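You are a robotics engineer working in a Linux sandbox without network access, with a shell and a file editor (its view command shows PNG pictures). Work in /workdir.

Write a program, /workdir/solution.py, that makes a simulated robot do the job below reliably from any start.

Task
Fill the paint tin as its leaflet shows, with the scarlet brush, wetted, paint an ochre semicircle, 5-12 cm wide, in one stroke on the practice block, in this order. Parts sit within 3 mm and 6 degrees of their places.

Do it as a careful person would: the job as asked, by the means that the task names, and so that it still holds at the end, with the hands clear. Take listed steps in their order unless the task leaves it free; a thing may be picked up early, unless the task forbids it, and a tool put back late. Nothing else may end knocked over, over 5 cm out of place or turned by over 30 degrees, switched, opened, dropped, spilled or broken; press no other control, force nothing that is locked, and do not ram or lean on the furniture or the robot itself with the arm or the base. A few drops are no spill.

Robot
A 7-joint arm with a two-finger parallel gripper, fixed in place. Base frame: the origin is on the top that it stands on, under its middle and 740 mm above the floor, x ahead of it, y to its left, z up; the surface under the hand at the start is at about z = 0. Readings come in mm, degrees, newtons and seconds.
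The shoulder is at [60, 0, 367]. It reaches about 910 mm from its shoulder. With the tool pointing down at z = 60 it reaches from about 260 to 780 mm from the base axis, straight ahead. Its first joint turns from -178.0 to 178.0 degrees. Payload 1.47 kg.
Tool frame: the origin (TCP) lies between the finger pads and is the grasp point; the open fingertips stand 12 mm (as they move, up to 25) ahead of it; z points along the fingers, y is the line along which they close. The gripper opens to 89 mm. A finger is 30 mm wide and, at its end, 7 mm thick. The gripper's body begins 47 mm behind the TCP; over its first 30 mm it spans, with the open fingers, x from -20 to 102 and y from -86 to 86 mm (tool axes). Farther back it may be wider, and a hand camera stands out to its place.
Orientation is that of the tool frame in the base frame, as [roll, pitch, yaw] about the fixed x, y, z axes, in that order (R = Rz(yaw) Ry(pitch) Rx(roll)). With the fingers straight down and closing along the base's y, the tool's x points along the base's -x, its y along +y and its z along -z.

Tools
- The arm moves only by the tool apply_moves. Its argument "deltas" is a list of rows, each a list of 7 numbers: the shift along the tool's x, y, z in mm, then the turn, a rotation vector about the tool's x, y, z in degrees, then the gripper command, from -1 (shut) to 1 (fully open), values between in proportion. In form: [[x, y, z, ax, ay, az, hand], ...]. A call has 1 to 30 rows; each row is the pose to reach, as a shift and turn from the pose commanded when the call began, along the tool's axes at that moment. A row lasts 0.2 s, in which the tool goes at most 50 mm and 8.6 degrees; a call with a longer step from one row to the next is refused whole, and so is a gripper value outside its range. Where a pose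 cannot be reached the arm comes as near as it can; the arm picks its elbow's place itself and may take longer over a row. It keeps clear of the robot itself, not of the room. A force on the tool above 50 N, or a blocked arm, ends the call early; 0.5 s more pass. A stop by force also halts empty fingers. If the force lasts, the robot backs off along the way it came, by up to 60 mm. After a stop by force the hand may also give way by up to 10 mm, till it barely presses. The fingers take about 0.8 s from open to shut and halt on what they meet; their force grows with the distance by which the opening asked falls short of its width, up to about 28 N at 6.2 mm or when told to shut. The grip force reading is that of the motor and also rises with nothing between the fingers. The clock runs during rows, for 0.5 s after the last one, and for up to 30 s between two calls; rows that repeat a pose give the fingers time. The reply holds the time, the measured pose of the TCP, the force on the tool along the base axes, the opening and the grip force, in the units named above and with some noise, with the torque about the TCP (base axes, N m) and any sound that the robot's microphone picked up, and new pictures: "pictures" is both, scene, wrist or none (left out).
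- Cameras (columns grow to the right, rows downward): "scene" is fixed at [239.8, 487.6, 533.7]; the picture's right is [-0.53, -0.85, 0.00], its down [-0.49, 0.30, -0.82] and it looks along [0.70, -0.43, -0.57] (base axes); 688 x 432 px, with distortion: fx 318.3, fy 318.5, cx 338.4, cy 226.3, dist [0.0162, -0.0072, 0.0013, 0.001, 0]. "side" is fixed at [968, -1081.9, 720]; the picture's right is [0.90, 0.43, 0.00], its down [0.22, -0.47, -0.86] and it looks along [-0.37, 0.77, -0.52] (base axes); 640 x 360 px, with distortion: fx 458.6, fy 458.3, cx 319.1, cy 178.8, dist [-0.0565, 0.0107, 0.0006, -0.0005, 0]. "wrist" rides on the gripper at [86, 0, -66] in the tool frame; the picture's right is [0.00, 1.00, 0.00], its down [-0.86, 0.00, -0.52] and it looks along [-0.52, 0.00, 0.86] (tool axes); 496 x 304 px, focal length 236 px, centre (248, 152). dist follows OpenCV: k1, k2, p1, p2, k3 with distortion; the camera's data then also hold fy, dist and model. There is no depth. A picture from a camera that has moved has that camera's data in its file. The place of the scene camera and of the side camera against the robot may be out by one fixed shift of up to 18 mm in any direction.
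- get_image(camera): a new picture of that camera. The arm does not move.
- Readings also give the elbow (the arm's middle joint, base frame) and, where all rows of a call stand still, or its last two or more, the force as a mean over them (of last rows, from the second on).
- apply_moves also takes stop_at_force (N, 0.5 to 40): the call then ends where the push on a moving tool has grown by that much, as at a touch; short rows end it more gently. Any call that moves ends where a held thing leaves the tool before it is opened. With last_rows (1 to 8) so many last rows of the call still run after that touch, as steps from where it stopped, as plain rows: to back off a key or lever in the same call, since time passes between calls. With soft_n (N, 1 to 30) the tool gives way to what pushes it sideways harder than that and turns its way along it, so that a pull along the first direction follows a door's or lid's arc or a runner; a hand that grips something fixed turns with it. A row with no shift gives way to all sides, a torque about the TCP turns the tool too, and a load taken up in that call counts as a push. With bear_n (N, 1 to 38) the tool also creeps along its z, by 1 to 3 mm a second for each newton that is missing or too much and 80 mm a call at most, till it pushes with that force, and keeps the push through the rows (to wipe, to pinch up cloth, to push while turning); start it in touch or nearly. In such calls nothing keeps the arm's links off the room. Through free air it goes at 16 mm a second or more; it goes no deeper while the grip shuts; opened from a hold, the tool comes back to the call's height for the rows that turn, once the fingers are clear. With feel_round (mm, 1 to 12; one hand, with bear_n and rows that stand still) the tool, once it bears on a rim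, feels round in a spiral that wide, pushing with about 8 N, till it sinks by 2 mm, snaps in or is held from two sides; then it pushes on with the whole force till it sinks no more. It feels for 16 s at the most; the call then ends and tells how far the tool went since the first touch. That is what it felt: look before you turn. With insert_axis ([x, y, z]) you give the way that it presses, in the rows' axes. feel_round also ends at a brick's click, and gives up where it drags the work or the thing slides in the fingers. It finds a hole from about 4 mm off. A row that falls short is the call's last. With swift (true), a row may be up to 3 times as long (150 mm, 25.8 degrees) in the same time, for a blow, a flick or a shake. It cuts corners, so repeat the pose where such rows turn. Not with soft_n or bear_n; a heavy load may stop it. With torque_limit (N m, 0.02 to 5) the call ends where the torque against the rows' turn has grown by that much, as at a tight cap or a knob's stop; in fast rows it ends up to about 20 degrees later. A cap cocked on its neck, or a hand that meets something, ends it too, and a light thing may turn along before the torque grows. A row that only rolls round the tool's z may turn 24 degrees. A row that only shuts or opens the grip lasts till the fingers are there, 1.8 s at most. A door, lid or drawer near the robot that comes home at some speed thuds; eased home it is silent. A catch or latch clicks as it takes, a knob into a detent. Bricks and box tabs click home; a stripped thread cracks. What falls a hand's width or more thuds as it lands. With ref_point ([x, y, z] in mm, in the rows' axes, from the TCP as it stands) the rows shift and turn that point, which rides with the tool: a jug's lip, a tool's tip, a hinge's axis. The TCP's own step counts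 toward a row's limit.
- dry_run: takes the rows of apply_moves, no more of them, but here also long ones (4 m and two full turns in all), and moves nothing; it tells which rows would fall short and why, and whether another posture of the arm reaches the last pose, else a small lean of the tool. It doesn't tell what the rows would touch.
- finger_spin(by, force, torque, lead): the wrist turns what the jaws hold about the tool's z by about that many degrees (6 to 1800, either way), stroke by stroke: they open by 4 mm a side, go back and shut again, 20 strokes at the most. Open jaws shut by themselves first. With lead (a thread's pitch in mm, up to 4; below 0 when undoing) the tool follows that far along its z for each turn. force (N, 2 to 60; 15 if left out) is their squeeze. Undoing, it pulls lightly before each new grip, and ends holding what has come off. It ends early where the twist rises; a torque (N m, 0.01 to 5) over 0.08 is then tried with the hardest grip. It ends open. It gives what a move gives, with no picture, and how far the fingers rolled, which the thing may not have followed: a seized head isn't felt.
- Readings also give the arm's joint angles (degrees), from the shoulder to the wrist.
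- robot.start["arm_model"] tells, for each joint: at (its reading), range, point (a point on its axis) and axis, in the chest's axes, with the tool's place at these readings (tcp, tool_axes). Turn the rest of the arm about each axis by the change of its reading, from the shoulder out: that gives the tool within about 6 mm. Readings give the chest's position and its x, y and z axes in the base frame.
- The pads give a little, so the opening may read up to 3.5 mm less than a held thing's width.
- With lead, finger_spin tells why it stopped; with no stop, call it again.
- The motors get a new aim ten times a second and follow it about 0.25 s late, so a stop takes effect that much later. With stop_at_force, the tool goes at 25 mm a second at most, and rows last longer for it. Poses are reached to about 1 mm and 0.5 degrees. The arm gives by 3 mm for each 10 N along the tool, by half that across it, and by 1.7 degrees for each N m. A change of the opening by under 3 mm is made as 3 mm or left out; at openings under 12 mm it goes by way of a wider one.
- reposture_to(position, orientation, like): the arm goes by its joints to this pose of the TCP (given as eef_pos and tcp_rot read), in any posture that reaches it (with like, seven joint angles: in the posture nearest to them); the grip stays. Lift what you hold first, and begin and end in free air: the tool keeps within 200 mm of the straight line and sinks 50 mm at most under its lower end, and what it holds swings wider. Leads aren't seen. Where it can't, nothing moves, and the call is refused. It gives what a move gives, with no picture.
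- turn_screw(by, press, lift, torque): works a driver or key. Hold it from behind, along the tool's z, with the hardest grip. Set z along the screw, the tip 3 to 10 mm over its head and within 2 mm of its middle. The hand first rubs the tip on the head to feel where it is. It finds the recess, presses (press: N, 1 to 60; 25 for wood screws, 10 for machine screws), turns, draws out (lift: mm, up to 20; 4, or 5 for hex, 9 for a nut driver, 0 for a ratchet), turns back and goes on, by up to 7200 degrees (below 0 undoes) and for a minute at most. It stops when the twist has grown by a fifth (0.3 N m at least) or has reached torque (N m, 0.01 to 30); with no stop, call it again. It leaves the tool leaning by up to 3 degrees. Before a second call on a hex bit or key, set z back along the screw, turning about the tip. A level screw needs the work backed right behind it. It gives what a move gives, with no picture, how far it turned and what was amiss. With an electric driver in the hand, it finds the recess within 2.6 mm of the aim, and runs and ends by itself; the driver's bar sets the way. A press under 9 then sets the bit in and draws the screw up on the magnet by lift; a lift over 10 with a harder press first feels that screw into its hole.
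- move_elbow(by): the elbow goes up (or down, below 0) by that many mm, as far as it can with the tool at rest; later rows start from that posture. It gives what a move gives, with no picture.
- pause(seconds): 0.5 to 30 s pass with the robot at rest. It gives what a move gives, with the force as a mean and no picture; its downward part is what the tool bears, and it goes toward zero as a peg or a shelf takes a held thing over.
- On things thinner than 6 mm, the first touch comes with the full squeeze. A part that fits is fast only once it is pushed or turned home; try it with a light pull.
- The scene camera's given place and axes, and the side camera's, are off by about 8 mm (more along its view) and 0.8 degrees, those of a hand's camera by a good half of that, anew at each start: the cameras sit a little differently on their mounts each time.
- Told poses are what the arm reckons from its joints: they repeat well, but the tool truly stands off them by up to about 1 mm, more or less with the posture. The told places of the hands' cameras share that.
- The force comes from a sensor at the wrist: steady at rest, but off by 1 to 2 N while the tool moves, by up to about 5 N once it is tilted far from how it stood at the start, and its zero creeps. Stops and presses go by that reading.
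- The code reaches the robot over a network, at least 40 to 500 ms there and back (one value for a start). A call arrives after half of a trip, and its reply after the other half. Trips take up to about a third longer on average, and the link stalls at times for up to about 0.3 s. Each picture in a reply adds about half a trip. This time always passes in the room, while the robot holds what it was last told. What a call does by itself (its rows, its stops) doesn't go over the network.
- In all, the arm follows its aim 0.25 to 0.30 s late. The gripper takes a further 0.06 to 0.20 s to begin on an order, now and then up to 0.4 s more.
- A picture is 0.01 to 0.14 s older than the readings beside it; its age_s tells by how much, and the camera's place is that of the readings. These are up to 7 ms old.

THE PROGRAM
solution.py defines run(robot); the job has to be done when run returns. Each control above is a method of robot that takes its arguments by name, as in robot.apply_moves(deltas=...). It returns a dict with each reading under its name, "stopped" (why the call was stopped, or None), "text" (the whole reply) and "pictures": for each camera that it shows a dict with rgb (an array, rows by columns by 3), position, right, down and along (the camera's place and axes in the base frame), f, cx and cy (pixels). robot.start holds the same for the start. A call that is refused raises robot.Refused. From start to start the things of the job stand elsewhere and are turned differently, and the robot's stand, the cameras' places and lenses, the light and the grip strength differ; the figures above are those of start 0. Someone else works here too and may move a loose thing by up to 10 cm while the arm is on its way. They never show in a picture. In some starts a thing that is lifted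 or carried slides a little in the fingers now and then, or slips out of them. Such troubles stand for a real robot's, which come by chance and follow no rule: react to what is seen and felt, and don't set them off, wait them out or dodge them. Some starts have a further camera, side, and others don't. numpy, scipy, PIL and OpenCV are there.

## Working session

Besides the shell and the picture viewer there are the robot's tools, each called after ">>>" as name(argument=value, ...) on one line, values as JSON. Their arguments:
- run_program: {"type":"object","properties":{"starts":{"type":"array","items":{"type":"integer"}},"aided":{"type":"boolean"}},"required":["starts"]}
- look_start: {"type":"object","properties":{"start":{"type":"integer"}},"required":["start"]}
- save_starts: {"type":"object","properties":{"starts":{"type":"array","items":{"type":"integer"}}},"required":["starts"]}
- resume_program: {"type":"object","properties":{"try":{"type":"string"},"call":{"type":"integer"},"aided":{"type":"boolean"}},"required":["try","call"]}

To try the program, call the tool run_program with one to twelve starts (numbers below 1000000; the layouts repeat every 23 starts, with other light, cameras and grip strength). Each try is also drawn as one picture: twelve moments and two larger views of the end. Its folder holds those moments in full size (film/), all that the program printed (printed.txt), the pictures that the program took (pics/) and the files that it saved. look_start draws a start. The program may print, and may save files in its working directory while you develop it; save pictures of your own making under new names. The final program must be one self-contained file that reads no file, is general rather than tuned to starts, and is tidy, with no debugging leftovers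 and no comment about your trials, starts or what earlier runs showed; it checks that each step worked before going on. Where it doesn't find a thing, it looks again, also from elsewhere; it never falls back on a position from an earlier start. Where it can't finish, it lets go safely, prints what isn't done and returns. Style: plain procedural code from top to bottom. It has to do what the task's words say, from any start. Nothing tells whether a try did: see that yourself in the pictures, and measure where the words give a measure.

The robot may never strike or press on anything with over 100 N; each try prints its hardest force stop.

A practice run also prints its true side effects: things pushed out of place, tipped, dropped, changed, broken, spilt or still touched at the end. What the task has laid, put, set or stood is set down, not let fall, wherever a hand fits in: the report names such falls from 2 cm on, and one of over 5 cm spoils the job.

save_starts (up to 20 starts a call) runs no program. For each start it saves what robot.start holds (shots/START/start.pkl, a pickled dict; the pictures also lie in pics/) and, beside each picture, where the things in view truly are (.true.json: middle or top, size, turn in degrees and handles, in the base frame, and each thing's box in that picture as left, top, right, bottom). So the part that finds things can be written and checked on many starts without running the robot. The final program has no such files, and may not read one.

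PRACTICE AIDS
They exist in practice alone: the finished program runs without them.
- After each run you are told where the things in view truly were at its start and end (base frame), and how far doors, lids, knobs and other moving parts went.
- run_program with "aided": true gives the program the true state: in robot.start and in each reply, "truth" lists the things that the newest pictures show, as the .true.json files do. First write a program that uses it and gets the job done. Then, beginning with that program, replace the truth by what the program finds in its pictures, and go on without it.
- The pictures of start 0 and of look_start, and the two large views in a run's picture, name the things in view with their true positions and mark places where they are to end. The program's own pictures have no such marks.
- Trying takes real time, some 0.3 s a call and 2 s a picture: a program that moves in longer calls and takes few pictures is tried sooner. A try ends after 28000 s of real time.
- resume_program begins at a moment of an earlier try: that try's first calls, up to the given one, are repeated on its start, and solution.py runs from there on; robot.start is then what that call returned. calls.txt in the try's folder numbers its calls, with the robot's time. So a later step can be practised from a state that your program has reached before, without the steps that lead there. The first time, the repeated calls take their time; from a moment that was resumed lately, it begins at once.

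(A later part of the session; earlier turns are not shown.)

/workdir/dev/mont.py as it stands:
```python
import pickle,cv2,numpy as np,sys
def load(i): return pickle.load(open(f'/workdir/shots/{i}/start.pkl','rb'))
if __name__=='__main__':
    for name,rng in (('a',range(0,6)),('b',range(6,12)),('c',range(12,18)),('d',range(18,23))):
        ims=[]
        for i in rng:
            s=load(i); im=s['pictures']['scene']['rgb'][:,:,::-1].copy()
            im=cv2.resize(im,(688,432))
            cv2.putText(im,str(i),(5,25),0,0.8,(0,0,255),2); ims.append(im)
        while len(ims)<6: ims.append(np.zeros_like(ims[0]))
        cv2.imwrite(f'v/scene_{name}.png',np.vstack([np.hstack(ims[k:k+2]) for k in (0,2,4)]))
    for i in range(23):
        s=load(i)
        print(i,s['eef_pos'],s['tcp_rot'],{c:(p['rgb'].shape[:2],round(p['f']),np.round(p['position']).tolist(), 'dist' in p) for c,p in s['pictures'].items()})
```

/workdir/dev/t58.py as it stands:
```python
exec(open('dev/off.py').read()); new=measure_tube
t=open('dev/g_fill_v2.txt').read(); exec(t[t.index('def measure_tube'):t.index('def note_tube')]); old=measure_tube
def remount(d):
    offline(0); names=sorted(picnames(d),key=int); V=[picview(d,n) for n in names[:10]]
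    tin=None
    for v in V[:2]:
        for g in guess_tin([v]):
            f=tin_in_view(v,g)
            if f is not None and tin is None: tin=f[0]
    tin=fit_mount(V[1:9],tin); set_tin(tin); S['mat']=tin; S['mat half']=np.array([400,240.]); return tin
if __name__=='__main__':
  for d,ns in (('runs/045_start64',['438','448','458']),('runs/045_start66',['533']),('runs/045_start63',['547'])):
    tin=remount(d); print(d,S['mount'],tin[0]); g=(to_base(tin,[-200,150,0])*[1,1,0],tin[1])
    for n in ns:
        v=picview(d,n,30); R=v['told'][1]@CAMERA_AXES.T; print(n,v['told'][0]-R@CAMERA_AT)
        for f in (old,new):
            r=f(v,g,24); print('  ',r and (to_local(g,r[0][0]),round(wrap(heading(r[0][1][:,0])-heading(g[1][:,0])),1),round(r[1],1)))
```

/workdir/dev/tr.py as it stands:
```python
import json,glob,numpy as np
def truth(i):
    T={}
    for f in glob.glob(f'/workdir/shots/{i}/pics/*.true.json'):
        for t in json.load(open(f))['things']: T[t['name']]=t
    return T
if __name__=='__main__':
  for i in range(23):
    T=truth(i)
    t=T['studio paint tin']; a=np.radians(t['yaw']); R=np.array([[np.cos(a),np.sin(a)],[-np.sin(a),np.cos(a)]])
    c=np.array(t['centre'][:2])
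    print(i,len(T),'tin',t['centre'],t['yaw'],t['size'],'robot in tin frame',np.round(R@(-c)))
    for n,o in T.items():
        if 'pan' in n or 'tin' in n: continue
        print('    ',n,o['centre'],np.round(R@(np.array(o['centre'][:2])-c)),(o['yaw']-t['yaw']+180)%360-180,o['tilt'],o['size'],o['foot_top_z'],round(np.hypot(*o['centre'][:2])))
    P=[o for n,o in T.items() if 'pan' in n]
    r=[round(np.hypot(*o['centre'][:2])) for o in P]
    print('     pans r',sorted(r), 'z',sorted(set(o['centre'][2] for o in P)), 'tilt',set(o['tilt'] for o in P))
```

```bash
cd /workdir && cat dev/p/c_cam.py && cat dev/t79.py && cat dev/fake.py && cat dev/off.py
```

```text
# ---------------------------------------------------------------- cameras

def make_view(picture):
    axes = Rotation.from_matrix(np.c_[picture["right"], picture["down"], picture["along"]]).as_matrix()
    rgb = np.asarray(picture["rgb"], np.uint8)
    focal = np.array([picture["f"], picture.get("fy", picture["f"])], float)
    centre = np.array([picture["cx"], picture["cy"]], float) - 0.5
    if picture.get("dist") is not None:
        lens = np.array([[focal[0], 0, centre[0]], [0, focal[1], centre[1]], [0, 0, 1]])
        rgb = cv2.undistort(rgb, lens, np.array(picture["dist"], float))
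    told = np.array(picture["position"], float), axes
    return {"rgb": rgb.astype(np.float32), "told": told, "pose": told, "focal": focal, "centre": centre,
            "hidden": np.zeros(rgb.shape[:2], np.uint8)}


def mounted(told, mount):
    return to_base(told, mount[:3]), told[1] @ turn(mount[3:], 1)


def hand_view(picture, tool, gap):
    """A wrist picture with the camera's true place, and a mask of what the fingers and their load hide."""
    view = make_view(picture)
    view["pose"] = mounted(view["told"], S["mount"])
    tip, half = tip_ahead(gap), gap / 2
    parts = [grid_points((-15, 15), (half, half + 7), (tip, tip - 16)),
             grid_points((-15, 15), (half, half + 13), (tip - 16, tip - 45)),
             np.r_[grid_points((-18, 18), (half - 1, half + 18), (tip - 37, tip - 60)),
                   grid_points((-10, 10), (half * 0.72 + 56,), (tip - 70,))]]
    if S["load"] is not None:
        parts.append(np.concatenate([ball[:3] + (ball[3] + 2) * grid_points(*[(-1, 1)] * 3) for ball in S["load"]]))
    for part, side in itertools.product(parts, (1, -1)):
        outline = project(view, to_base(tool, part * [1, side, 1]))
        cv2.fillConvexPoly(view["hidden"], cv2.convexHull(np.round(outline).astype(np.int32)), 1)
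    reach = 5 if S["mount"].any() else 29
    view["hidden"] = cv2.dilate(view["hidden"], np.ones((reach, reach), np.uint8))
    return view


def look():
    reply = command("apply_moves", deltas=[[0, 0, 0, 0, 0, 0, S["grip"]]], pictures="wrist")
    return {**hand_view(reply["pictures"]["wrist"], tool_pose(), opening()), "posture": joints()}


def project(view, points, pose=None):
    local = to_local(pose or view["pose"], points)
    return local[..., :2] / np.maximum(local[..., 2:], 1.0) * view["focal"] + view["centre"]


def sight_line(view, pixel):
    flat = (np.asarray(pixel, float) - view["centre"]) / view["focal"]
    return np.concatenate([flat, np.ones_like(flat[..., :1])], axis=-1) @ view["pose"][1].T


def on_level(view, pixel, z):
    origin, line = view["pose"][0], sight_line(view, pixel)
    return origin + line * (z - origin[2]) / line[..., 2:]


def sample(image, pixels, outside=0):
    """An image's values at pixel positions (an array of any shape whose last axis is column, row)."""
    flat = pixels.reshape(-1, 2).astype(np.float32)
    count = len(flat)
    flat = np.r_[flat, np.zeros((-count % 1024, 2), np.float32)].reshape(-1, 1024, 2)
    values = cv2.remap(image, flat, None, cv2.INTER_LINEAR, borderValue=(outside,) * 4)
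    return values.reshape(-1, *image.shape[2:])[:count].reshape(pixels.shape[:-1] + image.shape[2:])


def seen_at(view, points):
    """The colours at points in space, and where they are in the picture and not hidden."""
    pixels = project(view, points)
    return sample(view["rgb"], pixels), sample(view["hidden"] * np.float32(1), pixels, 1) < 0.01


def level_grid(frame, low, high, z, pitch):
    x, y = np.meshgrid(np.arange(low[0], high[0] + 1e-6, pitch), np.arange(low[1], high[1] + 1e-6, pitch))
    return to_base(frame, np.dstack([x, y, np.full_like(x, z)]))


def look_posture(target, distance, slant=None, aside=0.0):
    """A posture that has the target in the clear part of the picture, seen along about the given direction."""
    slant = -UP if slant is None else unit(slant)
    outward = heading(target - S["shoulder"])
    options = []
    for yaw, tilt in itertools.product(range(-180, 180, 20), (-30, -15, 0, 15, 30, 45, 60)):
        R = hand_down(outward + yaw, tilt)
        line = R @ CAMERA_AXES @ unit([0, -0.08 + aside, 1])
        off = np.degrees(np.arccos(np.clip(line @ slant, -1, 1)))
        options.append((off + 0.15 * abs(tilt), target - distance * line - R @ CAMERA_AT, R))
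    best = (np.inf, None)
    for cost, p, R in sorted(options, key=lambda option: option[0]):
        if cost > best[0] - 3:
            break
        q = posture_for(p, R, opening(), load=S["load"], room=12)
        if q is not None and not stand_hides(p + R @ CAMERA_AT, target):
            best = min(best, (cost + 0.35 * effort(q), q), key=lambda option: option[0])
    return best[1]


def stand_hides(eye, points, margin=8.0):
    """Where the robot's own stand lies between the eye and the points."""
    hidden = np.zeros(np.shape(points)[:-1], bool)
    for name in ("stand", "foot", "column"):
        centre, _, half, _ = S["boxes"][name]
        ends = np.array([centre + side * (half + margin) - points for side in (-1, 1)]) / (eye - points + 1e-9)
        hidden |= np.maximum(ends.min(axis=0).max(axis=-1), 0) < np.minimum(ends.max(axis=0).min(axis=-1), 1)
    return hidden


def look_at(target, distance, slant=None, aside=0.0):
    for farther in (0, 40, 90, 160):
        q = look_posture(np.asarray(target, float), distance + farther, slant, aside)
        if q is not None:
            travel(q)
            return look()
    raise Trouble("no place to look from")


def contrasts(rgb):
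    red, green, blue = rgb[..., 0], rgb[..., 1], rgb[..., 2]
    return np.stack([(red + green + blue) / 3, red - green, 0.8 * ((red + green) / 2 - blue)], axis=-1)


def from_above(views, points):
    """The colours at level points, each from the picture that shows it most steeply, and where any does."""
    rgb, nearest = np.zeros(points.shape, np.float32), np.full(points.shape[:-1], np.inf)
    for view in views:
        colour, visible = seen_at(view, points)
        aside = np.linalg.norm((points - view["pose"][0])[..., :2], axis=-1)
        better = visible & (aside < nearest) & ~stand_hides(view["pose"][0], points, 2)
        rgb[better], nearest[better] = colour[better], aside[better]
    return rgb, np.isfinite(nearest)


def filled(rgb, known):
    """The picture with each unknown spot in the colour of the nearest known one."""
    rows, columns = distance_transform_edt(~known, return_distances=False, return_indices=True)
    return np.where(known[..., None], rgb, cv2.blur(rgb[rows, columns], (15, 15)))


def best_matches(views, draw, radius, z, frame, reach, pitch, yaws, count=1, skip=None, weights=1):
    """Where a flat drawing fits the pictures best: a list of (score, pose), best first.

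    draw(x, y) gives the drawing's colours at points of its own frame, with NaN outside it. The weights
    are those of brightness, redness and yellowness.
    """
    radius, reach = np.ceil(np.array([radius, reach]) / pitch) * pitch
    x, y = np.meshgrid(*[np.arange(-radius, radius + pitch / 2, pitch)] * 2)
    points = level_grid(frame, (-reach - radius,) * 2, (reach + radius,) * 2, z, pitch)
    rgb, visible = from_above(views, points)
    if skip is not None:
        visible &= ~skip(points)
    if not visible.any():
        return [(0.0, frame)]
    rgb = filled(rgb, visible)
    image = (contrasts(rgb) * weights).astype(np.float32)
    scores = []
    for yaw in yaws:
        c, s = np.cos(np.radians(yaw)), np.sin(np.radians(yaw))
        drawing = contrasts(draw(c * x + s * y, c * y - s * x)) * weights
        inside = np.isfinite(drawing[..., 0]).astype(np.float32)
        drawing = np.nan_to_num(drawing - np.nanmean(drawing, axis=(0, 1))).astype(np.float32)
        sums = [cv2.matchTemplate(image[..., k], inside, cv2.TM_CCORR) for k in range(3)]
        spread = cv2.matchTemplate((image ** 2).sum(axis=2), inside, cv2.TM_CCORR)
        spread = np.maximum(spread - sum(v ** 2 for v in sums) / inside.sum(), 0) + 150 * inside.sum()
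        scores.append(cv2.matchTemplate(image, drawing, cv2.TM_CCORR) / np.sqrt(spread * (drawing ** 2).sum()))
    scores, found = np.array(scores), []
    for _ in range(count):
        k, row, column = np.unravel_index(scores.argmax(), scores.shape)
        place = to_base(frame, [column * pitch - reach, row * pitch - reach, 0]) * [1, 1, 0]
        found.append((float(scores[k, row, column]), (place, frame[1] @ about_z(yaws[k]))))
        near = int(80 / pitch)
        scores[:, max(0, row - near):row + near, max(0, column - near):column + near] = -1
    return found


def painted(x, layers):
    """A drawing made of (where, colour) layers, the last on top."""
    rgb = np.full(x.shape + (3,), np.nan)
    for where, colour in layers:
        rgb[where] = colour
    return rgb


def within(x, y, centre, half):
    return (np.abs(x - centre[0]) < half[0]) & (np.abs(y - centre[1]) < half[1])


def find_edges(view, points, normals, reach, strength=12.0):
    """Search across each point for the step from bright to dark: (found, pixel, normal in the picture)."""
    steps = np.arange(-reach - 1.5, reach + 1.51, 0.15)
    lines = points[:, None] + normals[:, None] * steps[:, None]
    rgb, visible = seen_at(view, lines)
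    fall = -gaussian_filter1d(rgb.mean(axis=2), 3, axis=1, order=1) / 0.15
    fall[:, :8] = fall[:, -8:] = 0
    pixel = project(view, lines[np.arange(len(points)), fall.argmax(axis=1)])
    along = project(view, points + np.cross(normals, UP)) - project(view, points)
    across = np.c_[-along[:, 1], along[:, 0]] / np.linalg.norm(along, axis=1, keepdims=True)
    return visible.all(axis=1) & (fall.max(axis=1) > strength), pixel, across


def rectangle_outline(half, z, count=22):
    points, normals = [], []
    for axis, side in itertools.product((0, 1), (-1, 1)):
        for t in np.linspace(-0.9, 0.9, count):
            normal = np.eye(3)[axis] * side
            points.append(normal * half[axis] + np.eye(3)[1 - axis] * half[1 - axis] * t + UP * z)
            normals.append(normal)
    return np.array(points), np.array(normals)


# ---------------------------------------------------------------- the tin

def draw_tin(x, y):
    """The open tin from above, about the middle of its hinge, with the pans that are in it."""
    patches = [((0, 62), (94, 136), MAT_GREY), ((0, 62), (82, 125), (35, 38, 50)), ((0, 0), TRAY, (235, 235, 232)),
               ((0, 124), (75, 56), (215, 215, 205)), (GROOVE, (52, 6), (175, 175, 172))]
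    for i in range(12):
        patches += [(SWATCHES[i], (9, 16), COLOURS[i]), (WELLS[i], (9, 14), COLOURS[i] if i in S["seated"] else 190)]
    return painted(x, [(within(x, y + 62, centre, half), colour) for centre, half, colour in patches])


def match_tin(view, frame, reach, pitch, yaws, count=1):
    found = best_matches([view], draw_tin, 160, 18, frame, reach, pitch, yaws, count)
    return [(score, (to_base(pose, [0, -62, 0]), pose[1])) for score, pose in found]


def tin_marks(view, tin, reach):
    """The tray's edges and the middles of the lid's colour patches, as found in a picture."""
    points, normals = rectangle_outline(TRAY, TRAY_TOP)
    found, pixel, across = find_edges(view, to_base(tin, points), normals @ tin[1].T, reach)
    marks = [(points[found], pixel[found], across[found])]
    for swatch in SWATCHES[:WHITE]:
        patch = level_grid(tin, swatch[:2] - [11.5, 19], swatch[:2] + [11.5, 19], CHART_TOP, 0.5)
        rgb, visible = seen_at(view, patch)
        pale = rgb.min(axis=2)
        high, low = np.percentile(pale, (92, 55))
        if visible.all() and high - low > 25:
            weight = np.clip(2 * (high - pale) / (high - low) - 0.5, 0, 1)[..., None]
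            middle = project(view, (patch * weight).sum(axis=(0, 1)) / weight.sum())
            marks.append(([swatch] * 2, [middle] * 2, 1.5 * np.eye(2)))
    return [np.concatenate(column) for column in zip(*marks)]


def mark_errors(view, marks, pose, camera=None):
    points, pixel, across = marks
    return ((project(view, to_base(pose, points), camera) - pixel) * across).sum(axis=1)


def fit_flat(view, pose, find_marks, reaches, height_play):
    """Refine a level pose on one picture: (pose, marks), or None where too little of it fits."""
    x = np.array([*pose[0][:2], heading(pose[1][:, 0]), 0.0])
    for reach in reaches:
        marks = find_marks(view, flat_pose(*x), reach)
        if len(marks[0]) < 20:
            return None
        fit = least_squares(lambda v: np.r_[mark_errors(view, marks, flat_pose(*v)), v[3] / height_play],
                            x, loss="cauchy", f_scale=max(0.5, reach / 5))
        x = fit.x
    good = np.abs(mark_errors(view, marks, flat_pose(*x))) < 1.2
    grip_on_pose = np.linalg.eigvalsh(fit.jac[:, :3].T @ fit.jac[:, :3])[0]
    if good.sum() < 20 or good.mean() < 0.7 or grip_on_pose < 2:
        return None
    return flat_pose(*x), [column[good] for column in marks]


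def tin_in_view(view, guess, reach=40, yaws=range(-12, 13, 4)):
    hinge = to_base(guess, [0, 62, 0]) * [1, 1, 0], guess[1]
    for score, pose in match_tin(view, hinge, reach, 2.5, list(yaws)):
        if score > 0.45:
            return fit_flat(view, pose, tin_marks, (7, 4, 2, 2), 0.5 if S["mount"].any() else 20)
    return None


def set_tin(pose):
    S["tin"] = pose
    for name, (low, high) in TIN_PARTS.items():
        box_between(name, (pose[0] * [1, 1, 0], pose[1]), (*low, 0), high, 0.3)
    for i in S["seated"]:
        add_box(f"well {i}", (to_base(pose, [*WELLS[i], WELL_FLOOR + PAN[2]]), pose[1]), PAN, 0.3)


def guess_tin(views):
    """Likely places of the tin from pictures taken far off, best first."""
    found = []
    for view in views:
        found += match_tin(view, flat_pose(150, 100, 0), 750, 6, list(range(0, 360, 8)), 2)
    found = [(score, pose) for score, pose in found if 200 < np.linalg.norm(pose[0]) < 850]
    support = [sum(s for s, other in found if np.linalg.norm(other[0] - pose[0]) < 50) + score
               for score, pose in found if score > 0.4]
    poses = [pose for score, pose in found if score > 0.4]
    return [poses[k] for k in np.argsort(support)[::-1]]


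def find_tin():
    """Look for the tin with the hand's camera, first where the start's pictures suggest."""
    pictures = S["robot"].start["pictures"]
    views = [hand_view(p, tool_pose(), opening()) if name == "wrist" else make_view(p)
             for name, p in pictures.items()]
    bearing = heading(tool_pose()[0] - S["shoulder"])
    bearings = [heading(pose[0] - S["shoulder"]) for pose in guess_tin(views)[:2]]
    for bearing in bearings + [bearing + k for k in (0, 45, -45, 90, -90)]:
        p = S["shoulder"] * [1, 1, 0] + about_z(bearing) @ [370, 0, 300]
        q = posture_for(p, hand_down(bearing, 35), opening())
        if q is None:
            continue
        travel(q)
        view = look()
        for guess in guess_tin([view]):
            fit = tin_in_view(view, guess)
            if fit is not None:
                return fit[0]
    raise Trouble("the paint tin was not found")


def calibrate(tin):
    """Work out how the hand's camera sits on its mount, from pictures of the tin from all round."""
    shots = []
    for yaw, tilt, distance, aside in ((0, 0, 230, 0.45), (0, 0, 230, 0), (180, 0, 230, -0.45), (180, 0, 230, 0),
                                       (-90, 25, 280, 0.5), (-90, 25, 280, -0.5), (90, 25, 220, 0), (-90, -5, 190, 0),
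                                       (45, 25, 250, 0), (135, 25, 250, 0), (-30, 25, 230, 0), (-150, 25, 230, 0)):
        R = hand_down(heading(tin[1][:, 0]) + yaw, tilt)
        p = to_base(tin, [0, 40, 18]) - R @ (CAMERA_AT + distance * CAMERA_AXES @ unit([aside, -0.1, 1]))
        q = posture_for(p, R, opening(), room=15)
        if q is not None and len(shots) < 8:
            shots.append(q)
    views = []
    for q in sorted(shots, key=lambda q: q[6]):
        travel(q)
        views.append(look())
    return fit_mount(views, tin)


def fit_mount(views, tin):
    def errors(x):
        seen = [mark_errors(view, marks, flat_pose(*x[6:]), mounted(view["told"], x[:6])) for view, marks in fits]
        return np.concatenate(seen + [x[:3] / 10, x[3:6], x[9:] * 2])

    fits = [(view, fit[1]) for view in views for fit in [tin_in_view(view, tin)] if fit is not None]
    if len(fits) < 4:
        raise Trouble("too few clear pictures of the tin")
    x = np.array([0] * 6 + [*tin[0][:2], heading(tin[1][:, 0]), 0])
    for _ in range(3):
        x = least_squares(errors, x, loss="cauchy", f_scale=0.5).x
        fits = [(view, tin_marks({**view, "pose": mounted(view["told"], x[:6])}, flat_pose(*x[6:]), 2))
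                for view in views]
    if np.median(np.abs(errors(x))) > 0.5:
        raise Trouble("the pictures of the tin do not agree")
    S["mount"] = x[:6]
    return flat_pose(*x[6:])


def find_tin_again():
    for slant in (None, S["tin"][1] @ [0, 0.5, -1]):
        view = look_at(to_base(S["tin"], [0, 50, TRAY_TOP]), 300, slant)
        fit = tin_in_view(view, S["tin"], 130, range(-44, 45, 4))
        if fit is not None:
            return set_tin(fit[0])
    return set_tin(find_tin())


def check_tin(view):
    """Measure the tin anew on a close picture; if it is not where it was, find it again and say so."""
    fit = fit_flat(view, S["tin"], tin_marks, (4, 2, 2), 0.5)
    if fit is None or np.linalg.norm(fit[0][0] - S["tin"][0]) > 5:
        find_tin_again()
        return False
    set_tin(fit[0])
    return True


exec(open('dev/off.py').read()); exec(open('dev/fake.py').read())
import os
class Seen(Exception): pass
def look(): raise Seen()
real_plan=plan_way
def plan_way(*a):
    r=real_plan(*a); CALLS.append(r is not None); return r
ids=[int(a) for a in sys.argv[1:]] or sorted(int(d) for d in os.listdir('shots') if d.isdigit())
for i in ids:
    T,tin=fake(i); S['held']=None; CALLS=[]; begin=joints(); t=time.time()
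    try: find_tin(); res='?'
    except Seen:
        v=hand_view(S['robot'].reply()['pictures']['wrist'],tool_pose(),88.8)
        pts=to_base(tin,grid_points((-80,0,80),(-60,60,185),(18,)))
        res=f"ok sees {seen_at(v,pts)[1].mean():.2f} at {np.round(joints()).astype(int).tolist()} room {posture_room(joints(),88.8):.0f}"
    except Trouble as e: res='TROUBLE '+str(e)
    if len(CALLS)>1 or 'ok' not in res or 'sees 1.00' not in res or len(sys.argv)>1:
        print(i,i%23,np.round(begin).astype(int).tolist(),'tin bearing',round(heading(tin[0]-S['shoulder'])),res,''.join('+-'[not c] for c in CALLS),flush=True)
print('done',len(ids))
# kinematic stand-in for the robot (planning tests)
class Fake:
    class Refused(Exception): pass
    def __init__(s,start):
        s.start=start; s.q=np.array(start['joint angles'],float); s.gap=88.8; s.calls=0; s.minroom=99; s.log=[]
    def reply(s,stopped=None):
        p,R=forward(s.q)[:2]; s.calls+=1
        return {'eef_pos':p.tolist(),'tcp_rot':Rotation.from_matrix(R).as_euler('xyz',degrees=True).tolist(),'joint angles':s.q.tolist(),'finger_gap':s.gap,'stopped':stopped,'wrist_force':[0,0,0],'grasp_force':0,
          'pictures':{'wrist':{'rgb':np.zeros((304,496,3),'u1'),'position':p+R@CAMERA_AT,'right':(R@CAMERA_AXES)[:,0],'down':(R@CAMERA_AXES)[:,1],'along':(R@CAMERA_AXES)[:,2],'f':236,'cx':248,'cy':152}}}
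    def reposture_to(s,position,orientation,like):
        s.q=np.array(like,float); return s.reply()
    def apply_moves(s,deltas,**k):
        p0,R0=forward(s.q)[:2]
        for r in deltas:
            q=solve_near(p0+R0@r[:3],R0@turn(r[3:6],1),s.q)
            if q is None: print('ROW UNREACHABLE'); break
            s.q=q; s.gap=(r[6]+1)*44.5
        return s.reply()
    def get_image(s,camera): return s.reply()
def fake(i):
    st=offline(i); S['robot']=Fake(st); T=truth(i); t=T['studio paint tin']
    return T,flat_pose(*t['centre'][:2],t['yaw'])
import sys,glob,pickle,time
sys.path.insert(0,'/workdir/dev')
for f in sorted(glob.glob('/workdir/dev/p/[a-y]_*.py')): exec(compile(open(f).read(),f,'exec'))
from mont import load
from tr import truth
np.set_printoptions(suppress=True,precision=2,linewidth=170)
def offline(i):
    s=load(i); S.clear(); S.update(now=s, grip=1.0, load=None, boxes={}, packed={}, hands={}, mount=np.zeros(6), seated=set(), pans=[], chance=np.random.default_rng(0), edges=pan_edges())
    learn_arm(s); stand_obstacles(); return s

import json
def data(i):
    f=sorted(glob.glob(f'/workdir/runs/*_start{i}/data.pkl'))[-1]; D=pickle.load(open(f,'rb')); offline(i); S['mount']=D['mount']; set_tin(D['tin'])
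    for v in D['survey']+D['cup']+[v for n,vs in D['close'] for v in vs]: v['rgb']=v['rgb'].astype('f4')
    S['white']=white_balance(D['survey'])
    return D
def picview(d,n,gap=88.8):
    p=json.load(open(f'{d}/pics/{n}_wrist.json')); p['rgb']=cv2.imread(f'{d}/pics/{n}_wrist.png')[:,:,::-1]
    v=make_view(p); R=v['told'][1]@CAMERA_AXES.T
    return hand_view(p,(v['told'][0]-R@CAMERA_AT,R),gap)
def picnames(d): return sorted(f.split('/')[-1].split('_')[0] for f in glob.glob(d+'/pics/*_wrist.png'))
def tile(ims,cols,name='a'):
    ims=[np.clip(i,0,255).astype('u1') for i in ims]
    while len(ims)%cols: ims.append(ims[0]*0)
    cv2.imwrite(f'/workdir/v/{name}.png',np.vstack([np.hstack(ims[k:k+cols]) for k in range(0,len(ims),cols)])[:,:,::-1])
def dbg(d):
    D=pickle.load(open(glob.glob(f'/workdir/runs/{d}*/dbg.pkl')[-1],'rb')); S.clear(); S.update(D['S']); S['packed']={}; S['numbers']=itertools.count(100)
    for v in D['views']: v['rgb']=v['rgb'].astype('f4')
    return D['views']
```

```bash
cd /workdir && cat dev/p/a_head.py dev/p/d_survey.py dev/p/y_main.py; python3 dev/review.py 068
```

```text
"""Fill the paint tin as its leaflet shows, then paint an ochre semicircle on the practice block.

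Lengths are in mm and angles in degrees. A pose is a pair (position, rotation matrix) in the base
frame. The tin's own frame has x along the rows of wells and y towards the open lid.
"""
import itertools

import cv2
import numpy as np
from scipy.ndimage import binary_fill_holes, distance_transform_edt, gaussian_filter1d
from scipy.optimize import least_squares
from scipy.spatial.transform import Rotation

# The leaflet's order: the row by the hinge from left to right, then the front row, then the tube.
NAMES = ["lemon yellow", "yellow ochre", "orange", "cadmium red", "rose", "violet",
         "cobalt blue", "turquoise", "sap green", "burnt umber", "lamp black", "chinese white"]
COLOURS = np.array([[235, 215, 30], [190, 140, 45], [238, 110, 20], [210, 35, 30], [225, 90, 160],
                    [95, 45, 150], [35, 70, 185], [25, 150, 155], [60, 135, 35], [100, 58, 35],
                    [35, 35, 38], [235, 235, 228]], float)
HUES = np.array([60, 38, 20, 0, -45, -105, -129, -175, 108])
OCHRE, UMBER, BLACK, WHITE = 1, 9, 10, 11
EDGE_CONTRAST = 1.2
MAT_GREY = (105, 113, 110)

# Sizes of the things. Heights count from the table top.
MAT_TOP, TRAY_TOP, WELL_FLOOR, CHART_TOP, PAPER_TOP, CUP_TOP = 12.0, 21.0, 16.0, 14.0, 20.0, 62.0
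TRAY = np.array([79.15, 60.05])
TIN_PARTS = {"tray": ((-81, -62), (81, 71, TRAY_TOP)), "lid": ((-81, 62), (81, 188, CHART_TOP + 0.5)),
             "left rim": ((-81, 62), (-74, 188, TRAY_TOP)), "right rim": ((74, 62), (81, 188, TRAY_TOP)),
             "far rim": ((-81, 179), (81, 188, TRAY_TOP))}
WELLS = np.array([[-59.5 + 23.8 * i, y] for y in (36.0, -10.0) for i in range(6)])
SWATCHES = np.array([[-59.7 + 23.9 * i, y, CHART_TOP] for y in (160.2, 105.0) for i in range(6)])
GROOVE = np.array([0.0, -46.5])
PAN, PAINT, LETTERING, STRIPE = np.array([9.5, 15.0, 5.5]), (8.2, 13.7), 2.0, -2.2
BLOCK = np.array([85.0, 62.5])
CUP_RADIUS, TUBE_LEVEL, BRUSH_LEVEL = 33.0, 24.0, 27.0
TUBE_RADIUS, BAND, GROOVE_LEVEL, TUBE_LIKENESS = 4.5, 45.0, 20.5, 40.0
RESTS = {"tube": ((-35.5, 35.5), (4.5, 10, 12.5)), "brush": ((-31, 49), (6, 15, 14))}
BENCH_LOW, BENCH_HIGH, LEAFLET_LEAN = (-450, -310), (450, 290), 25.0

# Places on the brush, from its tip; the angles by which it pivots in the fingers; the figure it paints.
TUFT, FERRULE_END, BRUSH_GRIP = 10.0, 46.0, 98.0
RUB_FEED, STROKE_FEED, LAST_SLOPE = 6.0, 64.0, 19.0
FIGURE_RADIUS, FIGURE_PLACES = 30.0, [(-40, -28), (40, -28), (-40, 28), (40, 28)]

# The hand: its camera, and how far the fingertips stand ahead of the TCP at each opening.
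CAMERA_AT = np.array([86.0, 0.0, -66.0])
CAMERA_AXES = Rotation.from_matrix([[0, -0.8557, -0.5175], [1, 0, 0], [0, -0.5175, 0.8557]]).as_matrix()
TIP_GAPS, TIP_AHEAD = [0, 9, 19, 30, 40, 50, 70, 89], [24.5, 25.2, 25.3, 25.0, 24.1, 22.9, 19.0, 12.0]
UP = np.array([0.0, 0.0, 1.0])

# Things are carried with their lowest point at HOVER, over everything but the cup.
CLUTTER_TOP, HOVER = 35.0, 46.0

S = {}


class Trouble(Exception):
    """A step did not work out; the caller may look again and retry."""


# ---------------------------------------------------------------- geometry

def turn(axis, degrees):
    return cv2.Rodrigues(np.asarray(axis, float) * np.radians(degrees))[0]


def about_x(degrees):
    return turn([1, 0, 0], degrees)


def about_y(degrees):
    return turn([0, 1, 0], degrees)


def about_z(degrees):
    return turn([0, 0, 1], degrees)


def rotation_vector(R):
    return Rotation.from_matrix(R).as_rotvec(degrees=True)


def unit(v):
    return np.asarray(v, float) / np.linalg.norm(v)


def wrap(degrees, period=360):
    return (degrees + period / 2) % period - period / 2


def heading(v):
    return float(np.degrees(np.arctan2(v[1], v[0])))


def hand_down(yaw, tilt=0.0):
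    """Fingers down with the camera on the side that yaw points to; a positive tilt lifts the camera."""
    return about_z(yaw) @ np.diag([1.0, -1.0, -1.0]) @ about_y(tilt)


def flat_pose(x, y, yaw, z=0.0):
    return np.array([x, y, z], float), about_z(yaw)


def to_base(pose, points):
    return np.asarray(points, float) @ pose[1].T + pose[0]


def to_local(pose, points):
    return (np.asarray(points, float) - pose[0]) @ pose[1]


def grid_points(*axes):
    return np.array(list(itertools.product(*axes)), float)


def tip_ahead(gap):
    return float(np.interp(gap, TIP_GAPS, TIP_AHEAD))


# ---------------------------------------------------------------- the bench

def bench_grid(z, pitch):
    return level_grid(S["tin"], BENCH_LOW, BENCH_HIGH, z, pitch)


def clear_sight(view, points):
    """Where a picture shows the points, steeply enough from above."""
    line = points - view["pose"][0]
    steep = np.linalg.norm(line[..., :2], axis=-1) < -1.15 * line[..., 2]
    return seen_at(view, points)[1] & steep & ~stand_hides(view["pose"][0], points, 2)


def survey(height, slant=None):
    """Pictures from above that together show the bench within the arm's reach."""
    cells = bench_grid(10, 10)
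    wanted = np.linalg.norm(cells - S["shoulder"] * [1, 1, 0], axis=2) < 900
    wanted &= ~stand_hides(cells + 900 * UP, cells, 15)
    views = []
    for _ in range(16):
        density = cv2.GaussianBlur(wanted.astype(np.float32), (0, 0), 6, borderType=cv2.BORDER_CONSTANT) * wanted
        if density.max() < 0.05:
            break
        target = cells.reshape(-1, 3)[density.argmax()]
        wanted &= np.linalg.norm(cells - target, axis=2) > 40
        try:
            views.append(look_at(target, height, slant))
        except Trouble:
            continue
        wanted &= cv2.erode(clear_sight(views[-1], cells).astype(np.uint8), np.ones((5, 5), np.uint8)) == 0
    return views


def draw_block(x, y):
    """The block's border, leaving out the middle that gets painted."""
    return painted(x, [(within(x, y, (0, 0), BLOCK + 14), MAT_GREY), (within(x, y, (0, 0), BLOCK), 235),
                       (within(x, y, (0, 0), BLOCK - 11), np.nan)])


def draw_cup(x, y):
    off = np.abs(np.hypot(x, y) - CUP_RADIUS + 1.7)
    return painted(x, [(off < 7, (90, 98, 95)), (off < 1.7, (165, 178, 170))])


def draw_tube(x, y):
    return painted(x, [(within(x, y, (0, 0), (58, 5)) | within(x, y, (0, 0), (28, 11)), (90, 98, 95)),
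                       (within(x, y, (0, 0), (50.5, 4)), (200, 195, 190)),
                       (within(np.abs(x), y, (BAND + 1, 0), (1.9, 4.5)), (55, 52, 52))])


def draw_brush(x, y):
    """The brush about its middle, with the tip towards -x."""
    body = np.abs(y) < np.interp(x, [-100, -90, -83, -54, -25, 0, 100], [0.3, 3.3, 2.5, 3.6, 5.1, 5, 2.2], 0, 0)
    return painted(x, [(within(x, y, (0, 0), (107, 7)), (95, 100, 97)), (body, (85, 65, 58)),
                       (body & (x > -83), (185, 183, 178)), (body & (x > -54), (160, 38, 48))])


# For each thing: its drawing, the drawing's radius and height, after what turn it looks the same, the
# least score that counts as found, and the half size of the box that holds it.
THINGS = {"block": (draw_block, 128, PAPER_TOP, 180, 0.7, (*BLOCK, PAPER_TOP / 2)),
          "cup": (draw_cup, 40, CUP_TOP, 1, 0.35, (CUP_RADIUS, CUP_RADIUS, CUP_TOP / 2)),
          "tube": (draw_tube, 60, TUBE_LEVEL, 180, 0.45, (51, 5, 14.5)),
          "brush": (draw_brush, 108, BRUSH_LEVEL, 360, 0.6, (101, 5.5, 16.5))}

# The brush is told mainly by its red, which shows on any ground, and so it is also looked for on other things.
WEIGHTS = {"brush": (0.3, 1, 0.3)}


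def set_thing(name, pose):
    S[name] = pose
    half = THINGS[name][5]
    add_box(name, (pose[0] * [1, 1, 0] + UP * half[2], pose[1]), half, 0.5 if name == "block" else 3)


def note_rests(name):
    places, half = RESTS[name]
    for x in places:
        add_box(f"rest {x}", (to_base(S[name], [x, 0, half[2]]), S[name][1]), half, 0.5)


def refine_thing(name, views, pose, z=None, stages=((8, 1.0, 1.0), (1.5, 0.5, 0.4))):
    draw, radius, level, period = THINGS[name][:4]
    for reach, pitch, step in stages:
        yaws = step * np.arange(-2, 3) if period > 1 else [0]
        score, pose = best_matches(views, draw, radius, z or level, pose, reach, pitch, yaws,
                                   weights=WEIGHTS.get(name, 1))[0]
    return score, pose


def locate_thing(name, views, frame, reach):
    """A thing's pose within reach of a frame's origin, or None."""
    draw, radius, level, period, needed = THINGS[name][:5]
    found = best_matches(views, draw, radius, level, frame, reach, 2.5, np.arange(0, period, 4), 2,
                         None if name in WEIGHTS else lambda points: taken(points, name), WEIGHTS.get(name, 1))
    found = [refine_thing(name, views, pose, stages=[(5, 1.0, 1.0)]) for _, pose in found]
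    score, pose = max(found, key=lambda match: match[0])
    return pose if score > needed else None


def find_again(name, distance):
    """Look for a thing where it was, and failing that all over the bench: the picture from close by."""
    for _ in range(2):
        view = look_at(S[name][0] + UP * THINGS[name][2], distance)
        pose = locate_thing(name, [view], S[name], 20)
        if pose is not None:
            set_thing(name, pose)
            return view
        pose = locate_thing(name, survey(300), (S["tin"][0] * [1, 1, 0], S["tin"][1]), 450)
        if pose is not None:
            set_thing(name, pose)
    raise Trouble(f"the {name} was not found")


def on_tin(points, margin=0.0):
    x, y, _ = np.moveaxis(to_local(S["tin"], points), -1, 0)
    return within(x, y, (0, 63), (82 + margin, 126 + margin))


def over_tray(point):
    return bool(np.all(np.abs(to_local(S["tin"], point)[:2]) < TRAY))


def on_block(points):
    return np.all(np.abs(to_local(S["block"], points)[..., :2]) < BLOCK, axis=-1)


def on_white(points):
    return on_tin(points) | on_block(points)


def white_balance(views):
    """How the camera shows white, from the chart in the lid, as factors near 1."""
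    paper = to_base(S["tin"], grid_points(SWATCHES[WHITE, 0] + np.arange(-4, 5, 2),
                                          SWATCHES[WHITE, 1] + np.arange(-10, 11, 2), (CHART_TOP,)))
    whites = [np.median(rgb, axis=0) for view in views for rgb, visible in [seen_at(view, paper)] if visible.all()]
    white = min(whites, key=max, default=np.ones(3))
    return (white / white.mean()).astype(np.float32)


def warmth(rgb):
    rgb = rgb / S["white"]
    return (rgb[..., 0] - rgb[..., 2]) / (rgb.sum(axis=-1) + 30)


def find_mat(views):
    """Measure the mat that the tin lies on, and the leaflet that leans behind it."""
    points = bench_grid(MAT_TOP, 1.5)
    rgb, known = from_above(views, points)
    grey = np.median(warmth(rgb[known & on_tin(points, 25) & ~on_tin(points, 8)]))
    plain = known & (warmth(rgb) < grey + 0.05) & (rgb[..., 0] < 215) | on_tin(points)
    plain = cv2.morphologyEx(plain.astype(np.uint8), cv2.MORPH_CLOSE, np.ones((3, 3), np.uint8))
    plain = cv2.morphologyEx(plain, cv2.MORPH_OPEN, np.ones((31, 31), np.uint8))
    labels = cv2.connectedComponents(plain)[1]
    spots = to_local(S["tin"], points[labels == np.median(labels[on_tin(points)])])[:, :2]
    centre, _, yaw = cv2.minAreaRect(spots.astype(np.float32))
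    yaw = wrap(yaw, 90)
    spots = (spots - centre) @ about_z(yaw)[:2, :2]
    S["mat"] = to_base(S["tin"], [*centre, 0]) * [1, 1, 0], S["tin"][1] @ about_z(yaw)
    S["mat half"] = half = np.abs(spots).max(axis=0) + 0.7
    box_between("mat", S["mat"], [*-half, 0], [*half, MAT_TOP], 0.5)

    points = level_grid(S["mat"], (-half[0], half[1] + 12), (half[0], half[1] + 100), 0, 1.5)
    rgb, known = from_above(views, points)
    wood = np.median(warmth(rgb[:6][known[:6]]))
    paper = (known & (warmth(rgb) < 0.55 * wood)).astype(np.uint8)
    paper = cv2.morphologyEx(cv2.medianBlur(paper, 3), cv2.MORPH_OPEN, np.ones((3, 41), np.uint8))
    rows = np.nonzero(paper.sum(axis=1) > 120)[0]
    if len(rows):
        foot = to_local(S["mat"], points[rows[0]])
        run = foot[paper[rows[0]:rows[0] + 12].any(axis=0), 0]
        leaflet_box(S["mat"], min(run.min(), run.max() - 430) - 8, max(run.max(), run.min() + 430) + 8, foot[0, 1] - 1)


def leaflet_box(frame, left, right, foot):
    box_between("leaflet", (to_base(frame, [0, foot, 0]), frame[1] @ about_x(-LEAFLET_LEAN)),
                [left, 0, 0], [right, 120, 330], 2)


def room_obstacles():
    """Keep off the leaflet, the wall and its shelf behind the lid, and above the things not yet located."""
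    leaflet_box(S["tin"], -280, 280, 255)
    box_between("wall", S["tin"], [-2000, 490, 0], [2000, 600, 2000], 10)
    box_between("shelf", S["tin"], [-2000, 165, 670], [2000, 600, 900], 5)
    keep_above(CUP_TOP + 5)


def keep_above(height):
    box_between("clutter", S["tin"], [-700, -400, 0], [700, 400, height])


def on_mat(point, margin=0.0):
    return bool(np.all(np.abs(to_local(S["mat"], point)[:2]) < S["mat half"] + margin))


def taken(points, but=None):
    """Where the tin and the other things that are known stand."""
    covered = on_tin(points, 4)
    for name, extra in (("block", 3), ("cup", 8), ("tube", 7), ("brush", 9), ("leaflet", 7)):
        if name in S["boxes"] and name != but:
            centre, axes, half, _ = S["boxes"][name]
            covered |= np.all(np.abs(to_local((centre, axes), points)) < half + [3, extra, 60], axis=-1)
    return covered


def peaks_of(strength, points, least):
    strength = cv2.GaussianBlur(strength, (0, 0), 4.5)
    peaks = (strength == cv2.dilate(strength, np.ones((25, 25), np.uint8))) & (strength > least)
    return list(points[peaks][np.argsort(-strength[peaks])])


def standing_out(rgb):
    """How much each spot differs from its surroundings both along and across, which straight edges do not."""
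    changes = []
    for line in (np.ones((1, 41), np.uint8), np.ones((41, 1), np.uint8)):
        ground = [cv2.morphologyEx(cv2.morphologyEx(rgb, first, line), second, line)
                  for first, second in itertools.permutations((cv2.MORPH_OPEN, cv2.MORPH_CLOSE))]
        change = contrasts(rgb - (ground[0] + ground[1]) / 2)
        change[..., 0] *= np.where(change[..., 0] > 0, 1.0, 0.7)
        changes.append(np.linalg.norm(change, axis=2))
    return np.minimum(*changes)


def loose_spots(views):
    """Places where something new of a pan's size stands out from the bench, the clearest first."""
    points = bench_grid(14, 1.5)
    free = ~taken(points)
    total, weights = np.zeros(free.shape), np.full(free.shape, 1e-6)
    for view in views:
        clear = clear_sight(view, points) & free
        if clear.any():
            weight = clear * np.exp(-(np.linalg.norm((points - view["pose"][0])[..., :2], axis=2) / 130) ** 2)
            total += weight * np.minimum(standing_out(filled(seen_at(view, points)[0], clear)), 70)
            weights += weight
    for pan in S["pans"]:
        total[np.linalg.norm((points - pan["pose"][0])[..., :2], axis=2) < 18] = 0
    return peaks_of(total / weights, points, 14)


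def new_spots(before, view):
    """Places where something has come to lie since an earlier picture from the same posture."""
    points = bench_grid(18, 1.5)
    clear = clear_sight(view, points) & clear_sight(before, points)
    for i in S["seated"]:
        clear &= ~within(*np.moveaxis(to_local(S["tin"], points)[..., :2], -1, 0), WELLS[i], PAN + 7)
    now, then = seen_at(view, points)[0], seen_at(before, points)[0]
    change = np.linalg.norm(contrasts(now - np.clip(now, cv2.erode(then, None), cv2.dilate(then, None))), axis=2)
    standing = np.reshape(loose_spots([view]), (-1, 3))
    return [spot for spot in peaks_of(np.minimum(change, 70) * clear, points, 20)
            if taken(spot, "leaflet") or np.any(np.linalg.norm(standing - spot, axis=1) < 18)]


# ---------------------------------------------------------------- the job

def begin(robot):
    S.clear()
    S.update({"robot": robot, "now": robot.start, "grip": 1.0, "load": None, "held": None, "way out": None,
              "boxes": {}, "packed": {}, "hands": {}, "mount": np.zeros(6), "edges": pan_edges(),
              "seated": set(), "pans": [], "failed grips": [], "figures": {}, "numbers": itertools.count(),
              "chance": np.random.default_rng(0)})
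    learn_arm(robot.start)
    stand_obstacles()


def get_bearings():
    """Find the tin, settle the camera's mounting on it, and go over the bench round it."""
    set_tin(find_tin())
    room_obstacles()
    set_tin(calibrate(S["tin"]))
    room_obstacles()
    S["survey"] = views = survey(300)
    S["white"] = white_balance(views)
    find_mat(views)
    for name in THINGS:
        frame = S["tin"][0] * [1, 1, 0], S["tin"][1]
        pose = locate_thing(name, views, frame, 450) or locate_thing(name, survey(240), frame, 450)
        if pose is None:
            raise Trouble(f"the {name} was not found")
        set_thing(name, pose)
    for name in RESTS:
        note_rests(name)
    S["tube level"], S["brush home"] = TUBE_LEVEL, S["brush"]
    keep_above(CLUTTER_TOP)
    examine_spots(loose_spots(views), lambda: len(S["pans"]) == len(NAMES))
    return True


def stand_clear():
    withdraw()
    for height in (150, 80, 40):
        p, R = tool_pose()
        q = follow_poses(joints(), [(p + UP * height * t, R) for t in (0.3, 0.6, 1)], opening(), ("clutter",))
        if q is not None:
            move_by(UP * height)
            return


def run(robot):
    begin(robot)
    steps = [("finding the things", get_bearings, 2)]
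    steps += [(f"the {name} pan", fill_well, 16, i) for i, name in enumerate(NAMES)]
    steps += [("the tube", stow_tube, 12), ("the semicircle", paint, 6), ("putting the brush back", put_brush_away, 4)]
    for done, (_, *step) in enumerate(steps):
        if not keep_trying(*step):
            print("Not done: " + ", ".join(name for name, *_ in steps[done:]))
            break
    else:
        print("The tin is filled and the semicircle is painted.")
    try:
        if S["held"] is not None:
            recover()
        stand_clear()
    except Trouble as trouble:
        print(f"The hand could not be moved clear: {trouble}")
80 figures (w x h mm): [(78.0, 49.5)] rgb [181. 128.  32.]
81 figures (w x h mm): [(77.5, 47.5)] rgb [196. 139.  52.]
82 figures (w x h mm): [(78.5, 47.5)] rgb [199. 137.  46.]
83 figures (w x h mm): [(74.5, 46.0)] rgb [178. 148.  78.]
84 figures (w x h mm): [(78.0, 48.0)] rgb [197. 128.  27.]
85 figures (w x h mm): [(75.5, 47.5)] rgb [205. 168.  90.]
86 not done
87 figures (w x h mm): [(77.5, 45.5)] rgb [199. 165.  85.]
88 figures (w x h mm): [(74.5, 49.5)] rgb [196. 153.  62.]
89 figures (w x h mm): [(76.5, 45.5)] rgb [197. 171. 103.]
90 figures (w x h mm): [(74.5, 46.5)] rgb [241. 201. 117.]
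91 figures (w x h mm): [(77.0, 47.0)] rgb [181. 145.  70.]
```

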